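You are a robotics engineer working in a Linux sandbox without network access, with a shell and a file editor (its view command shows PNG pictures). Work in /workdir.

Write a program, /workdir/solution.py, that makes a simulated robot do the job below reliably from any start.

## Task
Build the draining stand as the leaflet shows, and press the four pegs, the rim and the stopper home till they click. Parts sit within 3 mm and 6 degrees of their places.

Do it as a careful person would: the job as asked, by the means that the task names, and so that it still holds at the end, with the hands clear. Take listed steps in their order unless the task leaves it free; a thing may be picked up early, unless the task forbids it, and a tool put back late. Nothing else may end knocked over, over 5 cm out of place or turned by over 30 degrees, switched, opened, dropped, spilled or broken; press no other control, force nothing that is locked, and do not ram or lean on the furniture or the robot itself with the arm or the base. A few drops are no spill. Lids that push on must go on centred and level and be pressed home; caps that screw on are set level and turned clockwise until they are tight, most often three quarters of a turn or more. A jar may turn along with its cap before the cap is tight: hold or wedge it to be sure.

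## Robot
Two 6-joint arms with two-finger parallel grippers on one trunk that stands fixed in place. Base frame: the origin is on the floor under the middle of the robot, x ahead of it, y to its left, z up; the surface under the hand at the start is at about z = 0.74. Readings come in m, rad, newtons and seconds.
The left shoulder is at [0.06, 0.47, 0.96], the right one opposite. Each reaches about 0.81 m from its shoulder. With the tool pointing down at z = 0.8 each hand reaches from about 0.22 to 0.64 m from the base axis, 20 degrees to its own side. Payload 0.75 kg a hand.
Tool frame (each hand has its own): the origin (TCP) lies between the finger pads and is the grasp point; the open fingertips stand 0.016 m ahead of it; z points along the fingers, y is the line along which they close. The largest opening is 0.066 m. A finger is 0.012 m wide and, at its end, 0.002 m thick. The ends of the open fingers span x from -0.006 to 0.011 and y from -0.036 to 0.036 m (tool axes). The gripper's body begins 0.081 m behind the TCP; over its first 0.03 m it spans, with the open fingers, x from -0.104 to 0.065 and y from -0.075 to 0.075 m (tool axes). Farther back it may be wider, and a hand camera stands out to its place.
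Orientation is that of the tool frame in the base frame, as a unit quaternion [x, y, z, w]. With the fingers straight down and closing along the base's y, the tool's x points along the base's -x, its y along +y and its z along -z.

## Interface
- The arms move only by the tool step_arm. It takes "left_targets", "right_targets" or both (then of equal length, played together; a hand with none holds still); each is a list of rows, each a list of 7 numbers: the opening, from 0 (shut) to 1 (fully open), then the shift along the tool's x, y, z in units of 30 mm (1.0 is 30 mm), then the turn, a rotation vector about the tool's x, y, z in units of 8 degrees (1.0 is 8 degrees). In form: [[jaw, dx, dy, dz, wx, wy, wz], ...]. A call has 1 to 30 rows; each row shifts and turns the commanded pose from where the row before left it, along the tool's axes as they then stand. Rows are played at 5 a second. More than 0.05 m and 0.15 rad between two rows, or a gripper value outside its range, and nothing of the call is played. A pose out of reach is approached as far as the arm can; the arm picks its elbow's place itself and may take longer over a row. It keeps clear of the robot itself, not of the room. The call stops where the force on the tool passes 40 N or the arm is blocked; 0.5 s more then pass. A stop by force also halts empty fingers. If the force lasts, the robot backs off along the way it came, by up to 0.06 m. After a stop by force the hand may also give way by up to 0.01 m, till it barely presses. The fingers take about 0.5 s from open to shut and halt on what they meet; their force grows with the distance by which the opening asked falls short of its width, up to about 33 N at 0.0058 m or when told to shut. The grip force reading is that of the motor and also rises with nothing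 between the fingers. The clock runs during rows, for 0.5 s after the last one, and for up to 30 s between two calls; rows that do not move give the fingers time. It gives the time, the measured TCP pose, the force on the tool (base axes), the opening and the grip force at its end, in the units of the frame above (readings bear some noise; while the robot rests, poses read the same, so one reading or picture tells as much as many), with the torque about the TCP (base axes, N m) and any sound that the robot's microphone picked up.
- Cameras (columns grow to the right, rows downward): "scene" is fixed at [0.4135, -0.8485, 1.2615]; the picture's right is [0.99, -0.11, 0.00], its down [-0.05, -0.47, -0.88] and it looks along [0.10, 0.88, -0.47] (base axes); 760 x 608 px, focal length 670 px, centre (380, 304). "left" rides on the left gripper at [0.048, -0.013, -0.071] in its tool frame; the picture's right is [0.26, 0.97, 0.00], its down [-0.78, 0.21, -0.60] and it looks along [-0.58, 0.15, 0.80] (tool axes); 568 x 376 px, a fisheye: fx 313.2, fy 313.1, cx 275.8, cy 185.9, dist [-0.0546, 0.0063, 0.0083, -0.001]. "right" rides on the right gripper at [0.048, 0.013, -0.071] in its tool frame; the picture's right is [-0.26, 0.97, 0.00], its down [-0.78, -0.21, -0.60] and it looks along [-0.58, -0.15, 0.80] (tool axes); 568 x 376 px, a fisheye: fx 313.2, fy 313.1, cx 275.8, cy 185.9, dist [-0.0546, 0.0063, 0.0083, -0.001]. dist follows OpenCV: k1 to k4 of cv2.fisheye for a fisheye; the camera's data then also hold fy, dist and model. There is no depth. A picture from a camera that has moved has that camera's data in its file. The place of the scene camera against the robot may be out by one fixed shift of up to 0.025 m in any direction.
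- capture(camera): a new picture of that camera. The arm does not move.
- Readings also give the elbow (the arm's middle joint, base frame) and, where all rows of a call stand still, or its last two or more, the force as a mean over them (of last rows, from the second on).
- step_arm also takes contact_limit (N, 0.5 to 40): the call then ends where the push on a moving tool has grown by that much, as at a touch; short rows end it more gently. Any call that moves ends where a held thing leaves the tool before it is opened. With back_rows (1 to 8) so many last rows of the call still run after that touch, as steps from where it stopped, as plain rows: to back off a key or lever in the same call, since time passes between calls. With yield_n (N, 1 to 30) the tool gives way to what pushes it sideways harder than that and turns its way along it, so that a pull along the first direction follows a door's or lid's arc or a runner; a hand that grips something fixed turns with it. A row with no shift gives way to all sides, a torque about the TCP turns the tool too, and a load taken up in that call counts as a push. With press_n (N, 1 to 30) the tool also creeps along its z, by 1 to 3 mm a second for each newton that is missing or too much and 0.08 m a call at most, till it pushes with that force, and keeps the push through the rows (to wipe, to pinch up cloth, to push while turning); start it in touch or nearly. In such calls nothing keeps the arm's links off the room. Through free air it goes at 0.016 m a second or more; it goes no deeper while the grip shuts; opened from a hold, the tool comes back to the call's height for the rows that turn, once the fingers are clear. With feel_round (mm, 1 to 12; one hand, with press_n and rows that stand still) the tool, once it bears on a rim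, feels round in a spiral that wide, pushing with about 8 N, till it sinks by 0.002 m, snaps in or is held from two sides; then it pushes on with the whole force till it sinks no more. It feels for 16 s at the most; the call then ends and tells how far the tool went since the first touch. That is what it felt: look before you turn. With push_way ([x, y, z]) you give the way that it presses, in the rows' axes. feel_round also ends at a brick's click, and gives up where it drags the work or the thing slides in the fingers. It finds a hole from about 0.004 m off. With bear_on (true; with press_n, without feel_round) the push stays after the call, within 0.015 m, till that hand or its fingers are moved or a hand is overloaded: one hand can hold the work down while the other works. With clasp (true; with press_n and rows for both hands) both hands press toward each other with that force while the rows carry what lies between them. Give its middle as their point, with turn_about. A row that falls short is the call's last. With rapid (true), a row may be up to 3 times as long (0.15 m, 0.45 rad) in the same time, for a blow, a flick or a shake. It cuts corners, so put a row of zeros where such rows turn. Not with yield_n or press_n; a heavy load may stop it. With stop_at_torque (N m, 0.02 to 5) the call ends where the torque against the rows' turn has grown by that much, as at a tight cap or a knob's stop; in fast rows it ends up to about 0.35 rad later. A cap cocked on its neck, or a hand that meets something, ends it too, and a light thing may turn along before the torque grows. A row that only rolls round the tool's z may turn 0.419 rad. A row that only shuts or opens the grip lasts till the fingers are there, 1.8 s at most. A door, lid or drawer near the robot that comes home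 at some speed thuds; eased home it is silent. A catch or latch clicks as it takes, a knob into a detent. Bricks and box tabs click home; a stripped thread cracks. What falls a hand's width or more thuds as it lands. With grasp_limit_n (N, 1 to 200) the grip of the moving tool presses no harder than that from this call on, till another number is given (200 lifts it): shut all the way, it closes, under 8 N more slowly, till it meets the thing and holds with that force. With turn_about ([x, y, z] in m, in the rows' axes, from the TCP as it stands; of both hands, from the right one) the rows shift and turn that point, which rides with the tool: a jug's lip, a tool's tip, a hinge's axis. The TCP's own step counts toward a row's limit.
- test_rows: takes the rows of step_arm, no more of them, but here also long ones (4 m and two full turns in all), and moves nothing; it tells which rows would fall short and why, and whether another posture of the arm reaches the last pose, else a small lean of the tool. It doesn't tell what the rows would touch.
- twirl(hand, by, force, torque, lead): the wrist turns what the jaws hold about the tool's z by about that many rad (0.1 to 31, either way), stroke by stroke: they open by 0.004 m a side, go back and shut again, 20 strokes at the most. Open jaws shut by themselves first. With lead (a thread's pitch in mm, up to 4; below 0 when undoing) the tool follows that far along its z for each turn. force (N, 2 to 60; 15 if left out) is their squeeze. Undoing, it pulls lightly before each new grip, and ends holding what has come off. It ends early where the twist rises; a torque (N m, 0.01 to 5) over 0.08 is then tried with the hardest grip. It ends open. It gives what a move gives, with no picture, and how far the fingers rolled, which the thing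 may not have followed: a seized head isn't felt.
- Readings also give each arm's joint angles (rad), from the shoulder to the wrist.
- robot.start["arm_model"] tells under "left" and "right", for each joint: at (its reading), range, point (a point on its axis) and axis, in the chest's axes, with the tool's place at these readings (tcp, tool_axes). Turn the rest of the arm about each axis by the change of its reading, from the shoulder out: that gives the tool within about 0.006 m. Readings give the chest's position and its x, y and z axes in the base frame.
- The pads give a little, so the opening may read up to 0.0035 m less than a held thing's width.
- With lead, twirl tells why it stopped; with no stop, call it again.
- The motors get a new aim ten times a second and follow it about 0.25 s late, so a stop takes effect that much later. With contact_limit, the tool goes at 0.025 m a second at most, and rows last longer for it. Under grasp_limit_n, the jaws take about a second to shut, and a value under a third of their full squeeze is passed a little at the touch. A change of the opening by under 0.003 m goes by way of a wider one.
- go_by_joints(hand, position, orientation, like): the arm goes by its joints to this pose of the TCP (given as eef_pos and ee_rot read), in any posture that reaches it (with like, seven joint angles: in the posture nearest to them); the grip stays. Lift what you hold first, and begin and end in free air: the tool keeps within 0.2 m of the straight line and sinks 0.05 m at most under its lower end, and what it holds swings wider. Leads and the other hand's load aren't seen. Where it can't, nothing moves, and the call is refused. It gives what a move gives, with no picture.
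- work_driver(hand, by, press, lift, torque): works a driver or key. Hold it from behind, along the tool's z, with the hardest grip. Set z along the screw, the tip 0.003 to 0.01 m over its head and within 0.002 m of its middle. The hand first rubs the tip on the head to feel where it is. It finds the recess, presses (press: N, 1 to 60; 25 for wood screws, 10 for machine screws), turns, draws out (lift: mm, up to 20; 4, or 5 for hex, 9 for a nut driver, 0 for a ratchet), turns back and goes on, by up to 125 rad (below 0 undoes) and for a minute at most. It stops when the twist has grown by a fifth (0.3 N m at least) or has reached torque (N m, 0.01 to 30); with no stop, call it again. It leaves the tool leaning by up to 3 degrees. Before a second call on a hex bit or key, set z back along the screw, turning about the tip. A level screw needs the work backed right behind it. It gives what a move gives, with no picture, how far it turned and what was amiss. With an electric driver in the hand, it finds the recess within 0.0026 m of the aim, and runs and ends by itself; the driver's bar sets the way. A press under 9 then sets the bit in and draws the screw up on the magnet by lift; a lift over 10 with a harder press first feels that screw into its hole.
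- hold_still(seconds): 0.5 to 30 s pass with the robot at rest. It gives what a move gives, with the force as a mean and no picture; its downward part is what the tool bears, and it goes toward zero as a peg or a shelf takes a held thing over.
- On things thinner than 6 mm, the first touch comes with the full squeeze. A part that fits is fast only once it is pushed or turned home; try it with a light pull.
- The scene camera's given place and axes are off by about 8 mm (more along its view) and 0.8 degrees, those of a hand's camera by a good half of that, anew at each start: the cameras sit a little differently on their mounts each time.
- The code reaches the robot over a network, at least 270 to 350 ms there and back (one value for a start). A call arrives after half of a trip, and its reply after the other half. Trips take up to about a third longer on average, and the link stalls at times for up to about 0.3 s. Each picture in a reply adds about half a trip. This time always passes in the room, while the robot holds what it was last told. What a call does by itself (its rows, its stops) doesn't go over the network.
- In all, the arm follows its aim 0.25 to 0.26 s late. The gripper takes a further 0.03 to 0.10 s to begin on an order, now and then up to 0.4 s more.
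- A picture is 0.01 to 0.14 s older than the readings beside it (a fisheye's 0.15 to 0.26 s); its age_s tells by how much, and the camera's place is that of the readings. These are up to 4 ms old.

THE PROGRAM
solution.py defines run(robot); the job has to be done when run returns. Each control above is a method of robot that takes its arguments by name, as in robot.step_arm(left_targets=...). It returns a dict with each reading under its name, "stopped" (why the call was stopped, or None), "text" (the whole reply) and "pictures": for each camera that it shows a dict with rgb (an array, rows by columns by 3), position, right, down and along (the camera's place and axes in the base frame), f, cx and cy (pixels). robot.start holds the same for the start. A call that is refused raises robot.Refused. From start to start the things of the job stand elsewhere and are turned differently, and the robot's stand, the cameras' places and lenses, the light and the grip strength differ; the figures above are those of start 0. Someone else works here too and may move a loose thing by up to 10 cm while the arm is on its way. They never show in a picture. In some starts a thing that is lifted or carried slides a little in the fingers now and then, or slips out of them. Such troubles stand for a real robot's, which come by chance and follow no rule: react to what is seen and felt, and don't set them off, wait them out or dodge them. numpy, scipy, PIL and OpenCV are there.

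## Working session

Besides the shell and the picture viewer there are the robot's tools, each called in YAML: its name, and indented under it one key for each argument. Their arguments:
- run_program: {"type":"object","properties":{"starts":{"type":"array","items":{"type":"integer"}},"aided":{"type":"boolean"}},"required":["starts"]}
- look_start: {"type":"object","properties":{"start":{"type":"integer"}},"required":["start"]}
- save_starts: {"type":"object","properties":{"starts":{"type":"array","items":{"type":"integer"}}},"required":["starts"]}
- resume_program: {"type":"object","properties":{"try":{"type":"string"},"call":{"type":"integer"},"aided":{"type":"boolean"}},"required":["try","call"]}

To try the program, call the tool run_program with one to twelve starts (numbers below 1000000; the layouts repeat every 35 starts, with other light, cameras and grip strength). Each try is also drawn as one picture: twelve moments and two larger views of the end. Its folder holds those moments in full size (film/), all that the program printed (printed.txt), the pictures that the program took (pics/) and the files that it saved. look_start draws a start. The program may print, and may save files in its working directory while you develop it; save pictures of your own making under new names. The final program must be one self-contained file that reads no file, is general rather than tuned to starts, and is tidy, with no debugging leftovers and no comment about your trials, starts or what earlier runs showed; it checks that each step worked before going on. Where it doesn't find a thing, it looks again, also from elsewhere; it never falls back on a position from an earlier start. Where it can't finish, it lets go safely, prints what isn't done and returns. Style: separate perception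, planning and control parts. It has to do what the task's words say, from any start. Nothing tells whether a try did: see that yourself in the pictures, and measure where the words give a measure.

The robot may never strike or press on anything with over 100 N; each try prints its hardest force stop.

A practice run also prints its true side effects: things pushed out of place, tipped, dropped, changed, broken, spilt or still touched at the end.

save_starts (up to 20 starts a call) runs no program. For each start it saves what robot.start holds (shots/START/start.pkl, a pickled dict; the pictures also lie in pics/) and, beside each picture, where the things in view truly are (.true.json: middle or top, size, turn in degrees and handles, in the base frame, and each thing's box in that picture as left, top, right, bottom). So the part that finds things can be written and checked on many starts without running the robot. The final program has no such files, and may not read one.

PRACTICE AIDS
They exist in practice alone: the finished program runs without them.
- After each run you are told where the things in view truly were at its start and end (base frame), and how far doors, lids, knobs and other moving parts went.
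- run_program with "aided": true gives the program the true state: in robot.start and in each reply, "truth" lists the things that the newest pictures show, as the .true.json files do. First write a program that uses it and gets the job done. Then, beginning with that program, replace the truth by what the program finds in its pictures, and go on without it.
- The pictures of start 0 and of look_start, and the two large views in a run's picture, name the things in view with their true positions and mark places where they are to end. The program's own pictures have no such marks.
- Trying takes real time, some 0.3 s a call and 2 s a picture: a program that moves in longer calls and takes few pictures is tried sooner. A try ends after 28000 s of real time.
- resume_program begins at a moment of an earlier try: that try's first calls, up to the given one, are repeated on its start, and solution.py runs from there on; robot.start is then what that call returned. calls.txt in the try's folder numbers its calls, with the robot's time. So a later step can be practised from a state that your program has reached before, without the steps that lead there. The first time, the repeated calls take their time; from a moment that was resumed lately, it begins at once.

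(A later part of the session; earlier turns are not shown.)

```bash
cd /workdir && cat src/d_camera.py src/e_fitting.py src/f_kinematics.py
```

```text
from c_parts import *  # DEV
# ======================================================================================
# Perception, part 1: pictures, colours and edges.
# ======================================================================================


class Picture:
    """One picture of a hand's fisheye camera, with its colour maps and the place of the camera."""

    def __init__(self, data, cast=(0, 0)):
        self.data = data
        self.rgb = np.asarray(data["rgb"])
        self.focal = np.array([data["f"], data.get("fy", data["f"])])
        self.centre = np.array([data["cx"], data["cy"]]) - 0.5
        self.dist = np.array(data["dist"])
        axes = np.array([data["right"], data["down"], data["along"]]).T
        self.told = pose(data["position"], Rotation.from_matrix(axes).as_matrix())
        self.pose = self.told
        self.height, self.width = self.rgb.shape[:2]
        self.smooth = cv2.GaussianBlur(self.rgb.astype(np.float32), (0, 0), 0.7)
        self.blocked = np.zeros((self.height, self.width), np.uint8)
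        self.colours = self.classify(cast)

    def tints(self):
        """By how much each pixel is more red and more blue than it is green."""
        logs = np.log(cv2.GaussianBlur(self.smooth, (0, 0), 0.8) + 6)
        return logs[..., ::2] - logs[..., 1:2]

    def classify(self, cast):
        """How well each pixel fits each colour, from 0 to 1, given the camera's colour cast."""
        red, blue = np.moveaxis(self.tints() - np.float32(cast), -1, 0)
        warm = red - blue
        bright = np.maximum(np.maximum(self.smooth[..., 0], self.smooth[..., 1]), self.smooth[..., 2])
        return {
            GREEN: ramp(-np.maximum(red, blue), 0.14, 0.32),
            WOOD: ramp(warm, 0.13, 0.29) * ramp(red, -0.10, 0.0) * ramp(red, 0.40, 0.26),
            BROWN: ramp(red, 0.17, 0.28) * ramp(red, 0.7, 0.55),
            WHITE: ramp(np.abs(warm), 0.38, 0.24) * ramp(np.abs(red + blue), 0.45, 0.3) * ramp(bright, 70, 120),
            BLACK: ramp(bright, 72, 44) * ramp(np.abs(warm), 0.42, 0.24) * ramp(red + blue, -0.5, -0.3),
            BLUE: ramp(-warm, 0.16, 0.30) * ramp(-warm, 0.78, 0.64),
            STEEL: ramp(warm, 0.42, 0.28) * ramp(red + blue, -0.45, -0.3),
        }

    @cached_property
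    def spots(self):
        """The middles of small dark spots that lie in groups on a grey or bluish ground."""
        shade = np.log(self.smooth[..., 2] + 12)
        lines = (np.ones((1, 11)), np.ones((11, 1)), np.eye(9), np.eye(9)[::-1])
        dips = [cv2.morphologyEx(shade, cv2.MORPH_CLOSE, line.astype(np.uint8)) - shade for line in lines]
        least, most = (cv2.GaussianBlur(pick(dips, axis=0), (0, 0), 0.8) for pick in (np.min, np.max))
        ground = cv2.blur(self.colours[STEEL], (11, 11))
        peaks = (least > 0.06) & (least > 0.35 * most) & (least >= cv2.dilate(least, np.ones((5, 5))))
        rows, columns = np.nonzero(peaks & (ground > 0.9) & (self.blocked == 0))
        spots = np.c_[columns, rows].astype(float)
        if len(spots) < 6:
            return spots[:0]
        groups = spots[np.argsort(np.linalg.norm(spots[:, None] - spots, axis=2), axis=1)[:, :6]]
        long, wide = np.linalg.svd(groups - groups.mean(axis=1, keepdims=True), compute_uv=False).T
        return spots[(wide > 0.3 * long) & (long < 70)]

    def pixels(self, points):
        """Where points, given in the camera's frame, show."""
        off = np.maximum(np.hypot(points[:, 0], points[:, 1]), 1e-12)
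        angle = np.arctan2(off, points[:, 2])
        return points[:, :2] * (self.bend(angle) / off)[:, None] * self.focal + self.centre

    def bend(self, angle):
        square = np.minimum(angle, 1.4) ** 2
        k = self.dist
        return angle * (1 + square * (k[0] + square * (k[1] + square * (k[2] + square * k[3]))))

    def project(self, points):
        return self.pixels(carry(inverse(self.pose), np.atleast_2d(points)))

    def sights(self, pixels):
        """The lines of sight of pixels, in the base frame."""
        flat = (np.atleast_2d(pixels) - self.centre) / self.focal
        off = np.maximum(np.linalg.norm(flat, axis=1), 1e-9)
        table = np.linspace(0, 1.4, 400)
        angle = np.interp(off, self.bend(table), table)
        return np.c_[flat * (np.sin(angle) / off)[:, None], np.cos(angle)] @ self.pose[:3, :3].T

    def on_level(self, pixels, z):
        """Where the lines of sight of pixels meet the level plane at height z."""
        ways = self.sights(pixels)
        return self.pose[:3, 3] + ways * ((z - self.pose[2, 3]) / np.minimum(ways[:, 2], -1e-3))[:, None]

    def block_out(self, hulls):
        """Marks the pixels behind convex pieces, given by their corners, and those outside the lens's circle."""
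        mask = np.zeros_like(self.blocked)
        between = np.linspace(0, 1, 8, endpoint=False)[None, :, None]
        for hull in hulls:
            points = carry(inverse(self.pose), hull)
            if points[:, 2].max() > 0.005:
                points[:, 2] = np.maximum(points[:, 2], 0.002)
                order = cv2.convexHull((points[:, :2] / points[:, 2:]).astype(np.float32), returnPoints=False)[:, 0]
                ways = unit(points[order])
                line = (ways[:, None] * (1 - between) + np.roll(ways, -1, axis=0)[:, None] * between).reshape(-1, 3)
                cv2.fillPoly(mask, [np.rint(self.pixels(line)).astype(np.int32)], 1)
        rows, columns = np.ogrid[:self.height, :self.width]
        mask[np.hypot(columns - self.centre[0], rows - self.centre[1]) > 1.0 * self.focal[0]] = 1
        self.blocked = cv2.dilate(mask, cv2.getStructuringElement(cv2.MORPH_ELLIPSE, (11, 11)))

    def open_at(self, pixels, border=4):
        """Which pixels lie in the picture and not behind the robot."""
        column, row = np.rint(np.clip(pixels, -1, 1e4)).astype(int).T
        inside = (column >= border) & (column < self.width - border) & (row >= border) & (row < self.height - border)
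        inside[inside] = self.blocked[row[inside], column[inside]] == 0
        return inside

    def find_edges(self, pixels, normals, edges, reach):
        """Along each normal, the offset (px) of the best edge of the right kind, and its strength."""
        stride = 0.5 if reach <= 6 else 1.0
        side, half = int(2.5 / stride), int(1 / stride)
        offsets = np.arange(-int(reach / stride) - side - 1, int(reach / stride) + side + 2) * stride
        places = pixels[:, None] + offsets[None, :, None] * normals[:, None]
        along = normals[:, None, ::-1] * (1, -1) * np.where(edges.kind == SPOT, 0.3, 1.0)[:, None, None]
        rgb = sum(sample(self.smooth, places + k * along) for k in (-1, 0, 1)) / 3
        own = np.zeros(places.shape[:2], np.float32)
        for colour in np.unique(edges.colour):
            own[edges.colour == colour] = sample(self.colours[colour], places[edges.colour == colour])

        def at(values, shift):
            return values[:, side + shift:len(offsets) - side + shift]

        fall = at(rgb, -half) - at(rgb, half)
        level = 25 + 0.5 * (at(rgb, -half) + at(rgb, half)).max(axis=2)
        by_colour = ((edges.kind == OUTLINE) & (edges.colour != WHITE) & (edges.colour != BLACK))[:, None]
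        dark = ((edges.kind == OUTLINE) & (edges.colour == BLACK))[:, None]
        steep = np.where(by_colour | (edges.kind == SEAM)[:, None], np.linalg.norm(fall, axis=2),
                         np.maximum(fall.mean(axis=2) * np.where(dark, -1.7, 1.7), 0))
        parting = np.maximum(ramp(at(own, -side) - at(own, side), 0.1, 0.6), 0.4 * ramp(steep / level, 0.2, 0.4))
        gate = at(own, -side) * np.where(by_colour, parting, 1)
        peak = (steep[:, 1:-1] >= steep[:, :-2]) & (steep[:, 1:-1] > steep[:, 2:])
        contrast = (steep / level)[:, 1:-1]
        strength = peak * gate[:, 1:-1] * ramp(contrast, 0.04, 0.18)
        centres = offsets[side + 1:-side - 1]
        best = np.argmax(strength * (0.4 + np.minimum(contrast, 0.8)) / (1 + (centres / reach) ** 2), axis=1)
        rows = np.arange(len(pixels))
        a, b, c = (steep[rows, best + k] for k in range(3))
        found = centres[best] + stride * 0.5 * (a - c) / np.minimum(a - 2 * b + c, -1e-6) * peak[rows, best]
        return found, strength[rows, best] * self.open_at(pixels + found[:, None] * normals, 2)


def sample(image, pixels):
    """The values of an image at a table of pixels."""
    return cv2.remap(image, pixels.astype(np.float32), None, cv2.INTER_LINEAR, borderMode=cv2.BORDER_REPLICATE)
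from d_camera import *  # DEV
# ======================================================================================
# Perception, part 2: laying a shape over a picture until its edges fit.
# ======================================================================================

EDGE_NOISE = 0.7            # px, of one edge sample
OUTLINE_BIAS = 0.25         # px by which blur may swell or shrink a whole outline


def shown_edges(picture, shape, place, others):
    """The edges of a thing that a picture should show, and their share of all that face the camera."""
    eye = picture.pose[:3, 3]
    edges = shape.edges(carry(inverse(place), eye))
    points = carry(place, edges.point)
    keep = picture.open_at(picture.project(points))
    drawn_in = points + 3 * MM * unit(eye - points)
    for other, other_place in others:
        if keep.any():
            back = inverse(other_place)
            margin = -1 * MM if other is MAT.shape else 0.7 * MM
            keep[keep] = ~other.hides(carry(back, eye), carry(back, drawn_in[keep]), margin)
    return edges[keep], edges.weight[keep].sum() / max(edges.weight.sum(), 1e-9)


class Overlay:
    """Edges as they show in a picture, and how they move there with a step of their thing."""

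    def __init__(self, picture, edges, place):
        self.edges = edges
        points = carry(place, edges.point)
        self.pixels = picture.project(points)
        shift = np.stack([(picture.project(points + 1e-5 * axis) - self.pixels) / 1e-5 for axis in np.eye(3)], axis=2)
        self.motion = np.concatenate([shift, np.cross((points - place[:3, 3])[:, None], shift)], axis=2)
        normals = unit(np.einsum("nij,nj->ni", shift, edges.tangent @ place[:3, :3].T))[:, ::-1] * (1, -1)
        inward = np.einsum("nij,nj->ni", shift, edges.inward @ place[:3, :3].T)
        self.normals = np.where((np.sum(normals * inward, axis=1) > 0)[:, None], -normals, normals)
        self.slope = np.einsum("ni,nij->nj", self.normals, self.motion)

    def doubt(self, covariance):
        """By how many pixels the edges may be off."""
        return float(np.sqrt(np.mean(np.sum(self.slope @ covariance * self.slope, axis=1))))


@dataclass
class Fit:
    """Where a thing fits a picture best, what that tells about its pose, and how well it fits."""
    pose: np.ndarray
    information: np.ndarray
    pull: np.ndarray            # the gradient that the edges still have against the prior
    agreement: float            # the share of the shown edges that were found in their places
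    share: float                # the share of the thing's edges that show
    found: float                # the number of edge samples that were found in their places
    surprise: float             # the distance from the prior, in standard deviations
    overlay: Overlay  # DEV
    hits: np.ndarray  # DEV


def merit(fit):
    return fit.found * fit.agreement if fit else 0.0


class Blobs:
    """A picture's colour maps, blurred to several scales, for finding a thing from far off."""

    def __init__(self, picture, maps=None):
        self.picture, self.maps, self.blurred = picture, dict(maps or {}), {}

    def map(self, colour, scale):
        picture = self.picture
        if colour not in self.maps:
            self.maps[colour] = spot_map(picture, picture.spots) if colour == STEEL else picture.colours[colour]
        if (colour, scale) not in self.blurred:
            known = (picture.blocked == 0).astype(np.float32)
            size = (2 * int(scale * 1.2) + 1,) * 2
            total, count = (cv2.blur(cv2.blur(m, size), size) for m in (self.maps[colour] * known, known))
            self.blurred[colour, scale] = total / np.maximum(count, 0.05)
        return self.blurred[colour, scale]

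    def scores(self, overlay, steps, scale):
        """How well the outlines fit the colours after each of many steps."""
        edges = overlay.edges
        pixels = overlay.pixels + (steps @ overlay.motion.reshape(-1, 6).T).reshape(len(steps), -1, 2)
        usable = self.picture.open_at(pixels.reshape(-1, 2)).reshape(pixels.shape[:2])
        response = np.zeros(pixels.shape[:2])
        for colour in np.unique(edges.colour):
            mine = edges.colour == colour
            image, across = self.map(colour, scale), overlay.normals[mine] * (scale + 1.5)
            if colour == STEEL:
                response[:, mine] = sample(image, pixels[:, mine])
            else:
                response[:, mine] = sample(image, pixels[:, mine] - across) - sample(image, pixels[:, mine] + across)
        return np.mean(response * usable, axis=1)


def spot_map(picture, spots):
    image = np.zeros((picture.height, picture.width), np.float32)
    for spot in spots.astype(int):
        cv2.circle(image, tuple(map(int, spot)), 3, 1.0, -1)
    return image


def coarse_overlay(picture, shape, place, others):
    edges, _ = shown_edges(picture, shape, place, others)
    edges = edges[(edges.kind == OUTLINE) | (edges.kind == SPOT)]
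    return Overlay(picture, edges[::len(edges) // 130 + 1], place) if len(edges) >= 8 else None


def search(blobs, shape, place, covariance, others):
    """The pose within the prior at which a thing's outline fits the colours best, by annealed sampling."""
    random = np.random.default_rng(0)
    stiffness, spread, best = np.linalg.inv(covariance), covariance, place
    for _ in range(7):
        overlay = coarse_overlay(blobs.picture, shape, best, others)
        if overlay is None:
            break
        doubt = overlay.doubt(spread)
        scale = 8 if doubt > 14 else 4 if doubt > 6 else 2 if doubt > 2.5 else 1
        steps = random.standard_normal((500, 6)) @ np.linalg.cholesky(spread).T
        steps[0] = 0
        offsets = steps + difference(best, place)
        scores = blobs.scores(overlay, steps, scale)
        scores -= 0.006 * max(scores.max(), 0.05) * np.sum(offsets @ stiffness * offsets, axis=1)
        elite = steps[np.argsort(-scores)[:30]]
        best = nudged(best, elite[:5].mean(axis=0))
        spread = 0.8 * np.cov(elite.T) + 0.1 * spread
        if doubt < 1.5:
            break
    return best


def refine(picture, shape, start, place, covariance, others, reaches):
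    """Pulls a thing from a starting pose onto the nearest edges; place and covariance are its prior."""
    stiffness = np.zeros((7, 7))
    stiffness[:6, :6], stiffness[6, 6] = np.linalg.inv(covariance), OUTLINE_BIAS ** -2
    best = start
    for k, reach in enumerate(reaches):
        if k == 0 or k == len(reaches) - 1 or reaches[k - 1] > 4:
            edges, share = shown_edges(picture, shape, best, others)
            if len(edges) < 8:
                return None
        overlay = Overlay(picture, edges, best)
        offset, strength = picture.find_edges(overlay.pixels, overlay.normals, edges, reach)
        slope = np.c_[overlay.slope, edges.kind == OUTLINE]
        step, prior = np.zeros(7), np.r_[difference(best, place), 0]
        for width in np.maximum(np.array([1, 0.6, 0.4, 0.3]) * reach, 0.9):
            weight = strength * edges.weight / (1 + ((offset - slope @ step) / width) ** 2) ** 2 / max(EDGE_NOISE, reach / 4) ** 2
            information = slope.T @ (slope * weight[:, None])
            step = np.linalg.solve(information + stiffness, slope.T @ (weight * offset) - stiffness @ prior)
        best = nudged(best, step[:6])
    hits = edges.weight * ramp(strength, 0.1, 0.5) * (np.abs(offset - slope @ step) < 1.1)
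    information = information[:6, :6] - np.outer(information[6, :6], information[6, :6]) / (information[6, 6] + stiffness[6, 6])
    moved = difference(best, place)
    pull = stiffness[:6, :6] @ moved
    return Fit(best, information, pull, hits.sum() / edges.weight.sum(), share, hits.sum(), float(np.sqrt(moved @ pull)),
               overlay, hits,  # DEV
               )


def align(picture, shape, place, covariance, others=(), blobs=None):
    """The best fit of a thing in a picture, given its prior; None if too little of it shows."""
    edges, _ = shown_edges(picture, shape, place, others)
    if len(edges) < 8:
        return None
    doubt = Overlay(picture, edges, place).doubt(covariance)
    if doubt < 1.0:
        return refine(picture, shape, place, place, covariance, others, (3, 2))
    fits = [refine(picture, shape, place, place, covariance, others, (8, 5, 3, 2) if doubt > 2 else (5, 3, 2))]
    if doubt > 3 and (doubt > 6 or fits[0] is None or fits[0].agreement < 0.7):
        start = search(blobs or Blobs(picture), shape, place, covariance, others)
        fits.append(refine(picture, shape, start, place, covariance, others, (3, 3, 2, 2) if shape is SLEEVE.shape else (7, 4, 3, 2)))
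    return max(fits, key=merit)
from e_fitting import *  # DEV
# ======================================================================================
# The kinematics of an arm.
# ======================================================================================

MOVING_JOINTS = [0, 1, 3, 4, 5, 6]


def about_z(angle):
    c, s, one, zero = np.cos(angle), np.sin(angle), np.ones_like(angle), np.zeros_like(angle)
    return np.stack([c, -s, zero, s, c, zero, zero, zero, one], axis=-1).reshape(np.shape(angle) + (3, 3))


def about_y(angle):
    c, s, one, zero = np.cos(angle), np.sin(angle), np.ones_like(angle), np.zeros_like(angle)
    return np.stack([c, zero, s, zero, one, zero, -s, zero, c], axis=-1).reshape(np.shape(angle) + (3, 3))


class Chain:
    """A waist, a shoulder, an elbow and a spherical wrist, measured from the robot's arm model."""

    def __init__(self, model, chest):
        angles, points, axes = (np.array(model[key], float)[MOVING_JOINTS] for key in ("at", "point", "axis"))
        self.limits = np.array(model["range"], float)[MOVING_JOINTS]
        self.sense = np.sign(axes[0, 2])
        self.shoulder = points[1] + chest
        upper = points[2] - points[1]
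        self.upper, self.fore, self.hand = norm(upper), norm(points[4] - points[2]), norm(model["tcp"] - points[4])
        self.crook = np.arctan2(upper @ about_z(self.sense * angles[0])[:, 0], upper[2]) - angles[1]

    def links(self, joints):
        """The elbow, the wrist and the tool's pose, for one posture or many."""
        joints = np.moveaxis(joints, -1, 0)
        waist = about_z(self.sense * joints[0])
        forearm = waist @ about_y(joints[1] + joints[2])
        elbow = self.shoulder + self.upper * (waist @ about_y(joints[1] + self.crook))[..., 2]
        wrist = elbow + self.fore * forearm[..., 2]
        tool = forearm @ about_z(self.sense * joints[3]) @ about_y(joints[4]) @ about_z(self.sense * joints[5])
        return elbow, wrist, pose(wrist + self.hand * tool[..., 2], tool)

    def forward(self, joints):
        return self.links(joints)[2]

    def backward(self, tools):
        """The joints for one pose or many (elbow up, wrist bent down); NaN where they are out of reach."""
        way = tools[..., :3, 3] - self.hand * tools[..., :3, 2] - self.shoulder
        span = np.linalg.norm(way, axis=-1)
        cosine = (span ** 2 - self.upper ** 2 - self.fore ** 2) / (2 * self.upper * self.fore)
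        bend = np.arccos(np.where(np.abs(cosine) <= 1, cosine, np.nan))
        waist = np.arctan2(way[..., 1], way[..., 0])
        lift = np.arctan2(np.hypot(way[..., 0], way[..., 1]), way[..., 2]) \
            - np.arctan2(self.fore * np.sin(bend), self.upper + self.fore * np.cos(bend))
        rest = np.swapaxes(about_z(waist) @ about_y(lift + bend), -1, -2) @ tools[..., :3, :3]
        roll = np.arctan2(rest[..., 1, 2], rest[..., 0, 2])
        pitch = np.arccos(np.clip(rest[..., 2, 2], -1, 1))
        spin = np.arctan2(rest[..., 2, 1], -rest[..., 2, 0])
        return np.stack([self.sense * waist, lift - self.crook, bend + self.crook,
                         self.sense * roll, pitch, self.sense * spin], axis=-1)

    def jacobian(self, joints):
        """The step of the tool for each joint's turn."""
        elbow, wrist, tool = self.links(joints)
        waist = about_z(self.sense * joints[0])
        forearm = waist @ about_y(joints[1] + joints[2])
        axes = np.array([self.sense * EZ, waist[:, 1], waist[:, 1], self.sense * forearm[:, 2],
                         (forearm @ about_z(self.sense * joints[3]))[:, 1], self.sense * tool[:3, 2]])
        points = np.array([self.shoulder, self.shoulder, elbow, wrist, wrist, wrist])
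        return np.c_[np.cross(axes, tool[:3, 3] - points), axes].T
```

```bash
cd /workdir && cat src/g_scene.py
```

```text
from f_kinematics import *  # DEV
# ======================================================================================
# Perception, part 3: one Kalman filter over the errors of both arms and the poses of all things.
# ======================================================================================

FIT_NOISE = scatter(0.08 * MM, 0.06 * DEG)      # what no single picture can tell better
SLACK = np.array([1.2, 1.5, 1.5, 2.0, 2.0, 2.0]) * 1e-3     # rad: joint errors that the arm model misses
SLACK_RANGE = 0.35                              # rad of travel over which they change
USUAL_LOADS = np.array([0, 0.6, 0.7, 0, 0, 0])


class Unknown:
    """Six numbers of the belief: a pose, or a value for each joint."""

    def __init__(self, value, span):
        self.value, self.span = value, span

    def nudge(self, step):
        self.value = nudged(self.value, step) if self.value.ndim == 2 else self.value + step


class Belief:
    """The covariance of all unknowns. Rows say how a step depends on the steps of all unknowns."""

    def __init__(self):
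        self.unknowns, self.covariance = [], np.zeros((0, 0))

    def add(self, value, covariance):
        size = len(self.covariance)
        self.covariance = np.pad(self.covariance, (0, 6))
        self.unknowns.append(Unknown(value, slice(size, size + 6)))
        self.loosen(self.unknowns[-1], covariance)
        return self.unknowns[-1]

    def rows(self, *terms):
        rows = np.zeros((6, len(self.covariance)))
        for unknown, matrix in terms:
            rows[:, unknown.span] += matrix
        return rows

    def spread(self, rows):
        return rows @ self.covariance @ rows.T

    def loosen(self, unknown, covariance, keep=1.0):
        """Keeps a share of an unknown's error and adds a new one."""
        self.covariance[unknown.span] *= keep
        self.covariance[:, unknown.span] *= keep
        self.covariance[unknown.span, unknown.span] += covariance

    def rewrite(self, unknown, value, rows):
        """Gives an unknown a new meaning, as a function of the others."""
        across, own = rows @ self.covariance, self.spread(rows)
        self.covariance[unknown.span], self.covariance[:, unknown.span] = across, across.T
        self.covariance[unknown.span, unknown.span] = own
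        unknown.value = value

    def learn(self, rows, information, evidence, noise):
        """Takes in a measurement of a step, given as its information matrix and vector."""
        across = self.covariance @ rows.T
        mix = np.linalg.inv(np.eye(6) + information @ (rows @ across + noise))
        change = across @ mix @ evidence
        self.covariance -= across @ mix @ information @ across.T
        self.covariance = (self.covariance + self.covariance.T) / 2
        for unknown in self.unknowns:
            unknown.nudge(change[unknown.span])


class Arm:
    """Where an arm truly is at given readings: its joints' offsets, its stand and its camera's mount."""

    def __init__(self, name, start, belief):
        self.name, self.belief = name, belief
        self.side = 1 if name == "left" else -1
        self.chain = Chain(start["arm_model"][name], np.array(start["chest position"], float))
        self.lens = Picture(start["pictures"][name])
        self.lens.pose, self.cast = inverse(self.told_tool(start)) @ self.lens.told, np.zeros(2)
        self.lens.block_out(finger_hulls(OPENING))
        self.stand = belief.add(pose(self.chain.shoulder), 0)
        self.offsets, self.sag, self.slack = (belief.add(np.zeros(6), 0) for _ in range(3))
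        self.mount = belief.add(self.lens.pose, scatter(4.5 * MM, 0.3 * DEG))
        self.joints, self.gap = self.chain.backward(self.told_tool(start)), OPENING
        self.distrust()

    def distrust(self):
        """Keeps the estimates of the arm's errors but forgets how sure they were."""
        self.belief.loosen(self.stand, scatter(8 * MM, 0.7 * DEG), keep=0)
        self.belief.loosen(self.offsets, np.diag(np.array([25, 25, 25, 45, 45, 45]) ** 2 * 1e-6), keep=0)
        self.belief.loosen(self.sag, np.diag(np.array([1e-3, 15, 15, 15, 15, 1e-3]) ** 2 * 1e-6), keep=0)
        self.belief.loosen(self.slack, np.diag(SLACK ** 2), keep=0)

    def told_tool(self, reading):
        return pose(reading[self.name + "_eef_pos"], Rotation.from_quat(reading[self.name + "_ee_rot"]).as_matrix())

    def move_to(self, joints):
        keep = np.exp(-norm(joints - self.joints) / SLACK_RANGE)
        self.belief.loosen(self.slack, np.diag(SLACK ** 2) * (1 - keep ** 2), keep)
        self.slack.value = self.slack.value * keep
        self.joints = joints

    def loads(self, joints):
        """How hard gravity turns each joint, between -1 and 1."""
        upper, fore = np.sin(joints[..., 1] + self.chain.crook), np.sin(joints[..., 1] + joints[..., 2])
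        roll, pitch, zero = self.chain.sense * joints[..., 3], joints[..., 4], np.zeros_like(upper)
        level = np.cos(joints[..., 1] + joints[..., 2])
        hand = fore * np.cos(pitch) + level * np.sin(pitch) * np.cos(roll)
        return np.stack([zero, 0.55 * upper + 0.35 * fore + 0.1 * hand, 0.75 * fore + 0.25 * hand,
                         -fore * np.sin(pitch) * np.sin(roll), fore * np.cos(pitch) * np.cos(roll) + level * np.sin(pitch), zero], axis=-1)

    def errors(self, joints):
        return self.offsets.value + self.slack.value + self.sag.value * (self.loads(joints) - USUAL_LOADS)

    def footing(self):
        return self.stand.value @ pose(-self.chain.shoulder)

    def links(self, joints):
        """The true elbow, wrist and tool's pose at given readings."""
        elbow, wrist, tool = self.chain.links(joints + self.errors(joints))
        footing = self.footing()
        return carry(footing, elbow), carry(footing, wrist), footing @ tool

    def tool(self, joints=None):
        return self.links(self.joints if joints is None else joints)[2]

    def camera(self):
        return self.tool() @ self.mount.value

    def solve(self, tools):
        """The readings at which the tool truly is at one pose or many; NaN where it cannot get there."""
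        true = self.chain.backward(inverse(self.footing()) @ tools)
        return true - self.errors(true - self.errors(true))

    def tool_rows(self, point):
        """How the tool's step about a point depends on the arm's unknowns."""
        joints = self.joints + self.errors(self.joints)
        turning = lever(self.tool()[:3, 3], point) @ in_axes(self.stand.value[:3, :3]) @ self.chain.jacobian(joints)
        return self.belief.rows((self.stand, lever(self.stand.value[:3, 3], point)), (self.offsets, turning),
                                (self.slack, turning), (self.sag, turning * (self.loads(self.joints) - USUAL_LOADS)))

    def riding_rows(self, unknown, point):
        """The same for a frame that rides on the tool."""
        tool = self.tool()
        own = lever(carry(tool, unknown.value[:3, 3]), point) @ in_axes(tool[:3, :3])
        return self.tool_rows(point) + self.belief.rows((unknown, own))

    def hulls(self):
        """The gripper and the forearm as convex pieces in the base frame."""
        elbow, wrist, tool = self.links(self.joints)
        cube = corners(30, 30, -30, 30) * MM
        return [carry(tool, hull) for hull in finger_hulls(self.gap) + body_hulls(self.side)] \
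            + [np.vstack([cube + wrist, cube + elbow])]


class Thing:
    """A thing of the job. Its unknown is its pose in the base frame or, while it is held, in the tool's."""

    def __init__(self, kind, belief):
        self.kind, self.shape, self.belief = kind, kind.shape, belief
        self.unknown = belief.add(np.eye(4), 0)
        self.found, self.holder, self.rests_on = False, None, None

    @property
    def pose(self):
        return self.holder.tool() @ self.unknown.value if self.holder else self.unknown.value

    @property
    def middle(self):
        return carry(self.pose, self.shape.middle)

    def rows(self, point):
        if self.holder:
            return self.holder.riding_rows(self.unknown, point)
        return self.belief.rows((self.unknown, lever(self.pose[:3, 3], point)))

    def play(self, covariance, pivot=None, place=None):
        """The covariance of the thing's step from that of a motion about a pivot; a round thing has no spin."""
        place = self.pose if place is None else place
        middle = carry(place, self.shape.middle)
        to_middle, unspun = lever(middle if pivot is None else pivot, middle), np.eye(6)
        if self.kind.folds == 0:
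            unspun[3:, 3:] -= 0.99 * np.outer(place[:3, 2], place[:3, 2])
        matrix = lever(middle, place[:3, 3]) @ unspun @ to_middle
        return matrix @ covariance @ matrix.T

    def spin(self, place, angle):
        """The covariance of a turn about its own axis, for a round thing that shows it."""
        axis = np.r_[0, 0, 0, place[:3, 2]] * (self.kind.folds > 2)
        return np.outer(axis, axis) * angle ** 2

    def expect(self, place, covariance, beside=None):
        """Starts afresh from a pose, which may be known only against another thing."""
        self.found, self.holder, self.rests_on = True, None, None
        self.belief.rewrite(self.unknown, place, beside.rows(place[:3, 3]) if beside else self.belief.rows())
        self.belief.loosen(self.unknown, covariance)

    def loosen(self, covariance, pivot=None):
        """Allows for a motion, given in the base frame, that the thing may have made."""
        axes = in_axes(self.holder.tool()[:3, :3].T) if self.holder else np.eye(6)
        self.belief.loosen(self.unknown, axes @ self.play(covariance, pivot) @ axes.T)

    def attach(self, arm):
        place, tool = self.pose, arm.tool()
        rows = in_axes(tool[:3, :3].T) @ (self.rows(place[:3, 3]) - arm.tool_rows(place[:3, 3]))
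        self.belief.rewrite(self.unknown, inverse(tool) @ place, rows)
        self.holder, self.rests_on = arm, None

    def lose(self):
        """Keeps only the place where the thing last was."""
        self.unknown.value = self.pose
        self.found, self.holder, self.rests_on = False, None, None

    def detach(self):
        place = self.pose
        self.belief.rewrite(self.unknown, place, self.rows(place[:3, 3]))
        self.holder = None


@dataclass(eq=False)
class View:
    """A picture with the arm that took it and the readings of both arms at that time."""
    picture: Picture
    arm: Arm
    postures: dict
    fits: dict

    @cached_property
    def blobs(self):
        return Blobs(self.picture)


class Scene:
    """All that is known about the arms and the things."""

    def __init__(self, start):
        belief = self.belief = Belief()
        self.left, self.right = self.arms = [Arm(name, start, belief) for name in ("left", "right")]
        kinds = [BASE, MAT, HOOP_HOLDER, PEG_HOLDER, BAR, SLEEVE, RIM, GRID, STOPPER] + [RAIL] * 2 + [HOOP] * 6 + [PEG] * 4
        self.things = [Thing(kind, belief) for kind in kinds]
        self.base, self.mat, self.hoop_holder, self.peg_holder, self.bar, self.sleeve, self.rim, self.grid, self.stopper = self.things[:9]
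        self.rails, self.hoops, self.pegs = self.things[9:11], self.things[11:17], self.things[17:]
        self.surveyed = False

    def other(self, arm):
        return self.right if arm is self.left else self.left

    def held(self, arm):
        return next((thing for thing in self.things if thing.holder is arm), None)

    def level(self, points):
        """The height of the mat or the table under points."""
        local = np.abs(carry(inverse(self.mat.pose), points))
        on_mat = (local[..., 0] < MAT.shape.high[0]) & (local[..., 1] < MAT.shape.high[1])
        return np.where(on_mat, MAT_TOP, TABLE_TOP)

    def riders(self, thing):
        """A thing and the parts that sit on it."""
        return [thing] + [part for part in self.known() if part.rests_on is thing]

    def stand(self):
        return self.riders(self.base)

    def shake(self, things, covariance, motion=np.eye(4)):
        """Moves things together, and allows for a further step of the first one that takes the others along."""
        spread = np.zeros((len(self.belief.covariance), 6))
        for thing in things:
            if thing.holder:
                spread[thing.unknown.span] = in_axes(thing.holder.tool()[:3, :3].T)
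            else:
                self.belief.rewrite(thing.unknown, motion @ thing.pose, in_axes(motion[:3, :3]) @ thing.rows(thing.pose[:3, 3]))
                spread[thing.unknown.span] = lever(things[0].pose[:3, 3], thing.pose[:3, 3])
        self.belief.covariance += spread @ covariance @ spread.T

    def known(self, *but):
        return [thing for thing in self.things if thing.found and thing not in but]

    def bodies(self, *but):
        return [(thing.shape, thing.pose) for thing in self.known(*but)]

    def view(self, arm, data):
        return View(Picture(data, arm.cast), arm, {each: (each.joints, each.gap) for each in self.arms}, {})

    def enter(self, view):
        """Puts the arms where they were for a view, and its camera where it is now believed to have been."""
        for arm, (joints, gap) in view.postures.items():
            arm.move_to(joints)
            arm.gap = gap
        view.picture.pose = view.arm.camera()
        view.picture.block_out([hull for arm in self.arms for hull in arm.hulls()[:6 if arm is view.arm else None]])

    def against_camera(self, view, thing):
        point = thing.pose[:3, 3]
        return thing.rows(point) - view.arm.riding_rows(view.arm.mount, point)

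    def fit(self, view, thing, doubt=0):
        """How a thing fits a view that has been entered; nothing is learnt from it yet."""
        view.picture.pose = view.arm.camera()
        covariance = self.belief.spread(self.against_camera(view, thing)) + FIT_NOISE + doubt
        return align(view.picture, thing.shape, thing.pose, covariance, self.bodies(thing), view.blobs)

    def accept(self, view, thing, fit):
        evidence = fit.information @ difference(fit.pose, thing.pose) + fit.pull
        self.belief.learn(self.against_camera(view, thing), fit.information, evidence, FIT_NOISE)
        view.picture.pose = view.arm.camera()

    def observe(self, view, *but):
        """Learns from all things that a view shows, the surest first."""
        self.enter(view)
        for thing in self.known(*but):
            fit = view.fits[thing] = self.fit(view, thing)
            if convincing(fit):
                self.accept(view, thing, fit)

    def track(self, view, thing, doubts):
        """Learns from a thing that may have moved by one of ever wider doubts; tells whether it has."""
        best, chosen = self.fit(view, thing), None
        for doubt in doubts:
            if merit(best) < 12 or best.agreement < 0.9:
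                fit = self.fit(view, thing, doubt)
                if convincing(fit) and merit(fit) > (1.2 * merit(best) + 2) * convincing(best):
                    best, chosen = fit, doubt
        if chosen is not None:
            self.shake(self.riders(thing), chosen)
        if convincing(best):
            self.accept(view, thing, best)
        view.fits[thing] = best
        return chosen is not None

    def fit_mount(self, arm, views):
        """Finds the camera's place on the gripper from the outlines of the open fingers."""
        data = dict(views[0].picture.data, rgb=np.median([view.picture.rgb for view in views], axis=0))
        picture = Picture(data)
        picture.colours[BLACK] = ramp(picture.smooth.max(axis=2), 100, 60)
        rows = -self.belief.rows((arm.mount, lever(arm.mount.value[:3, 3], np.zeros(3))))
        for noise in (scatter(1 * MM, 0.3 * DEG), FIT_NOISE):
            picture.pose = arm.mount.value
            fit = refine(picture, FINGERS, np.eye(4), np.eye(4), self.belief.spread(rows) + FIT_NOISE, (), (45, 30, 18, 10, 5, 3, 2))
            self.belief.learn(rows, fit.information, fit.information @ difference(fit.pose, np.eye(4)) + fit.pull, noise)
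        return fit.agreement


def convincing(fit):
    return fit is not None and fit.agreement > 0.45 and fit.found > 12 and fit.surprise < 7


def hook(*args):  # DEV
    for f in HOOKS: f(*args)  # DEV
HOOKS = []  # DEV
```

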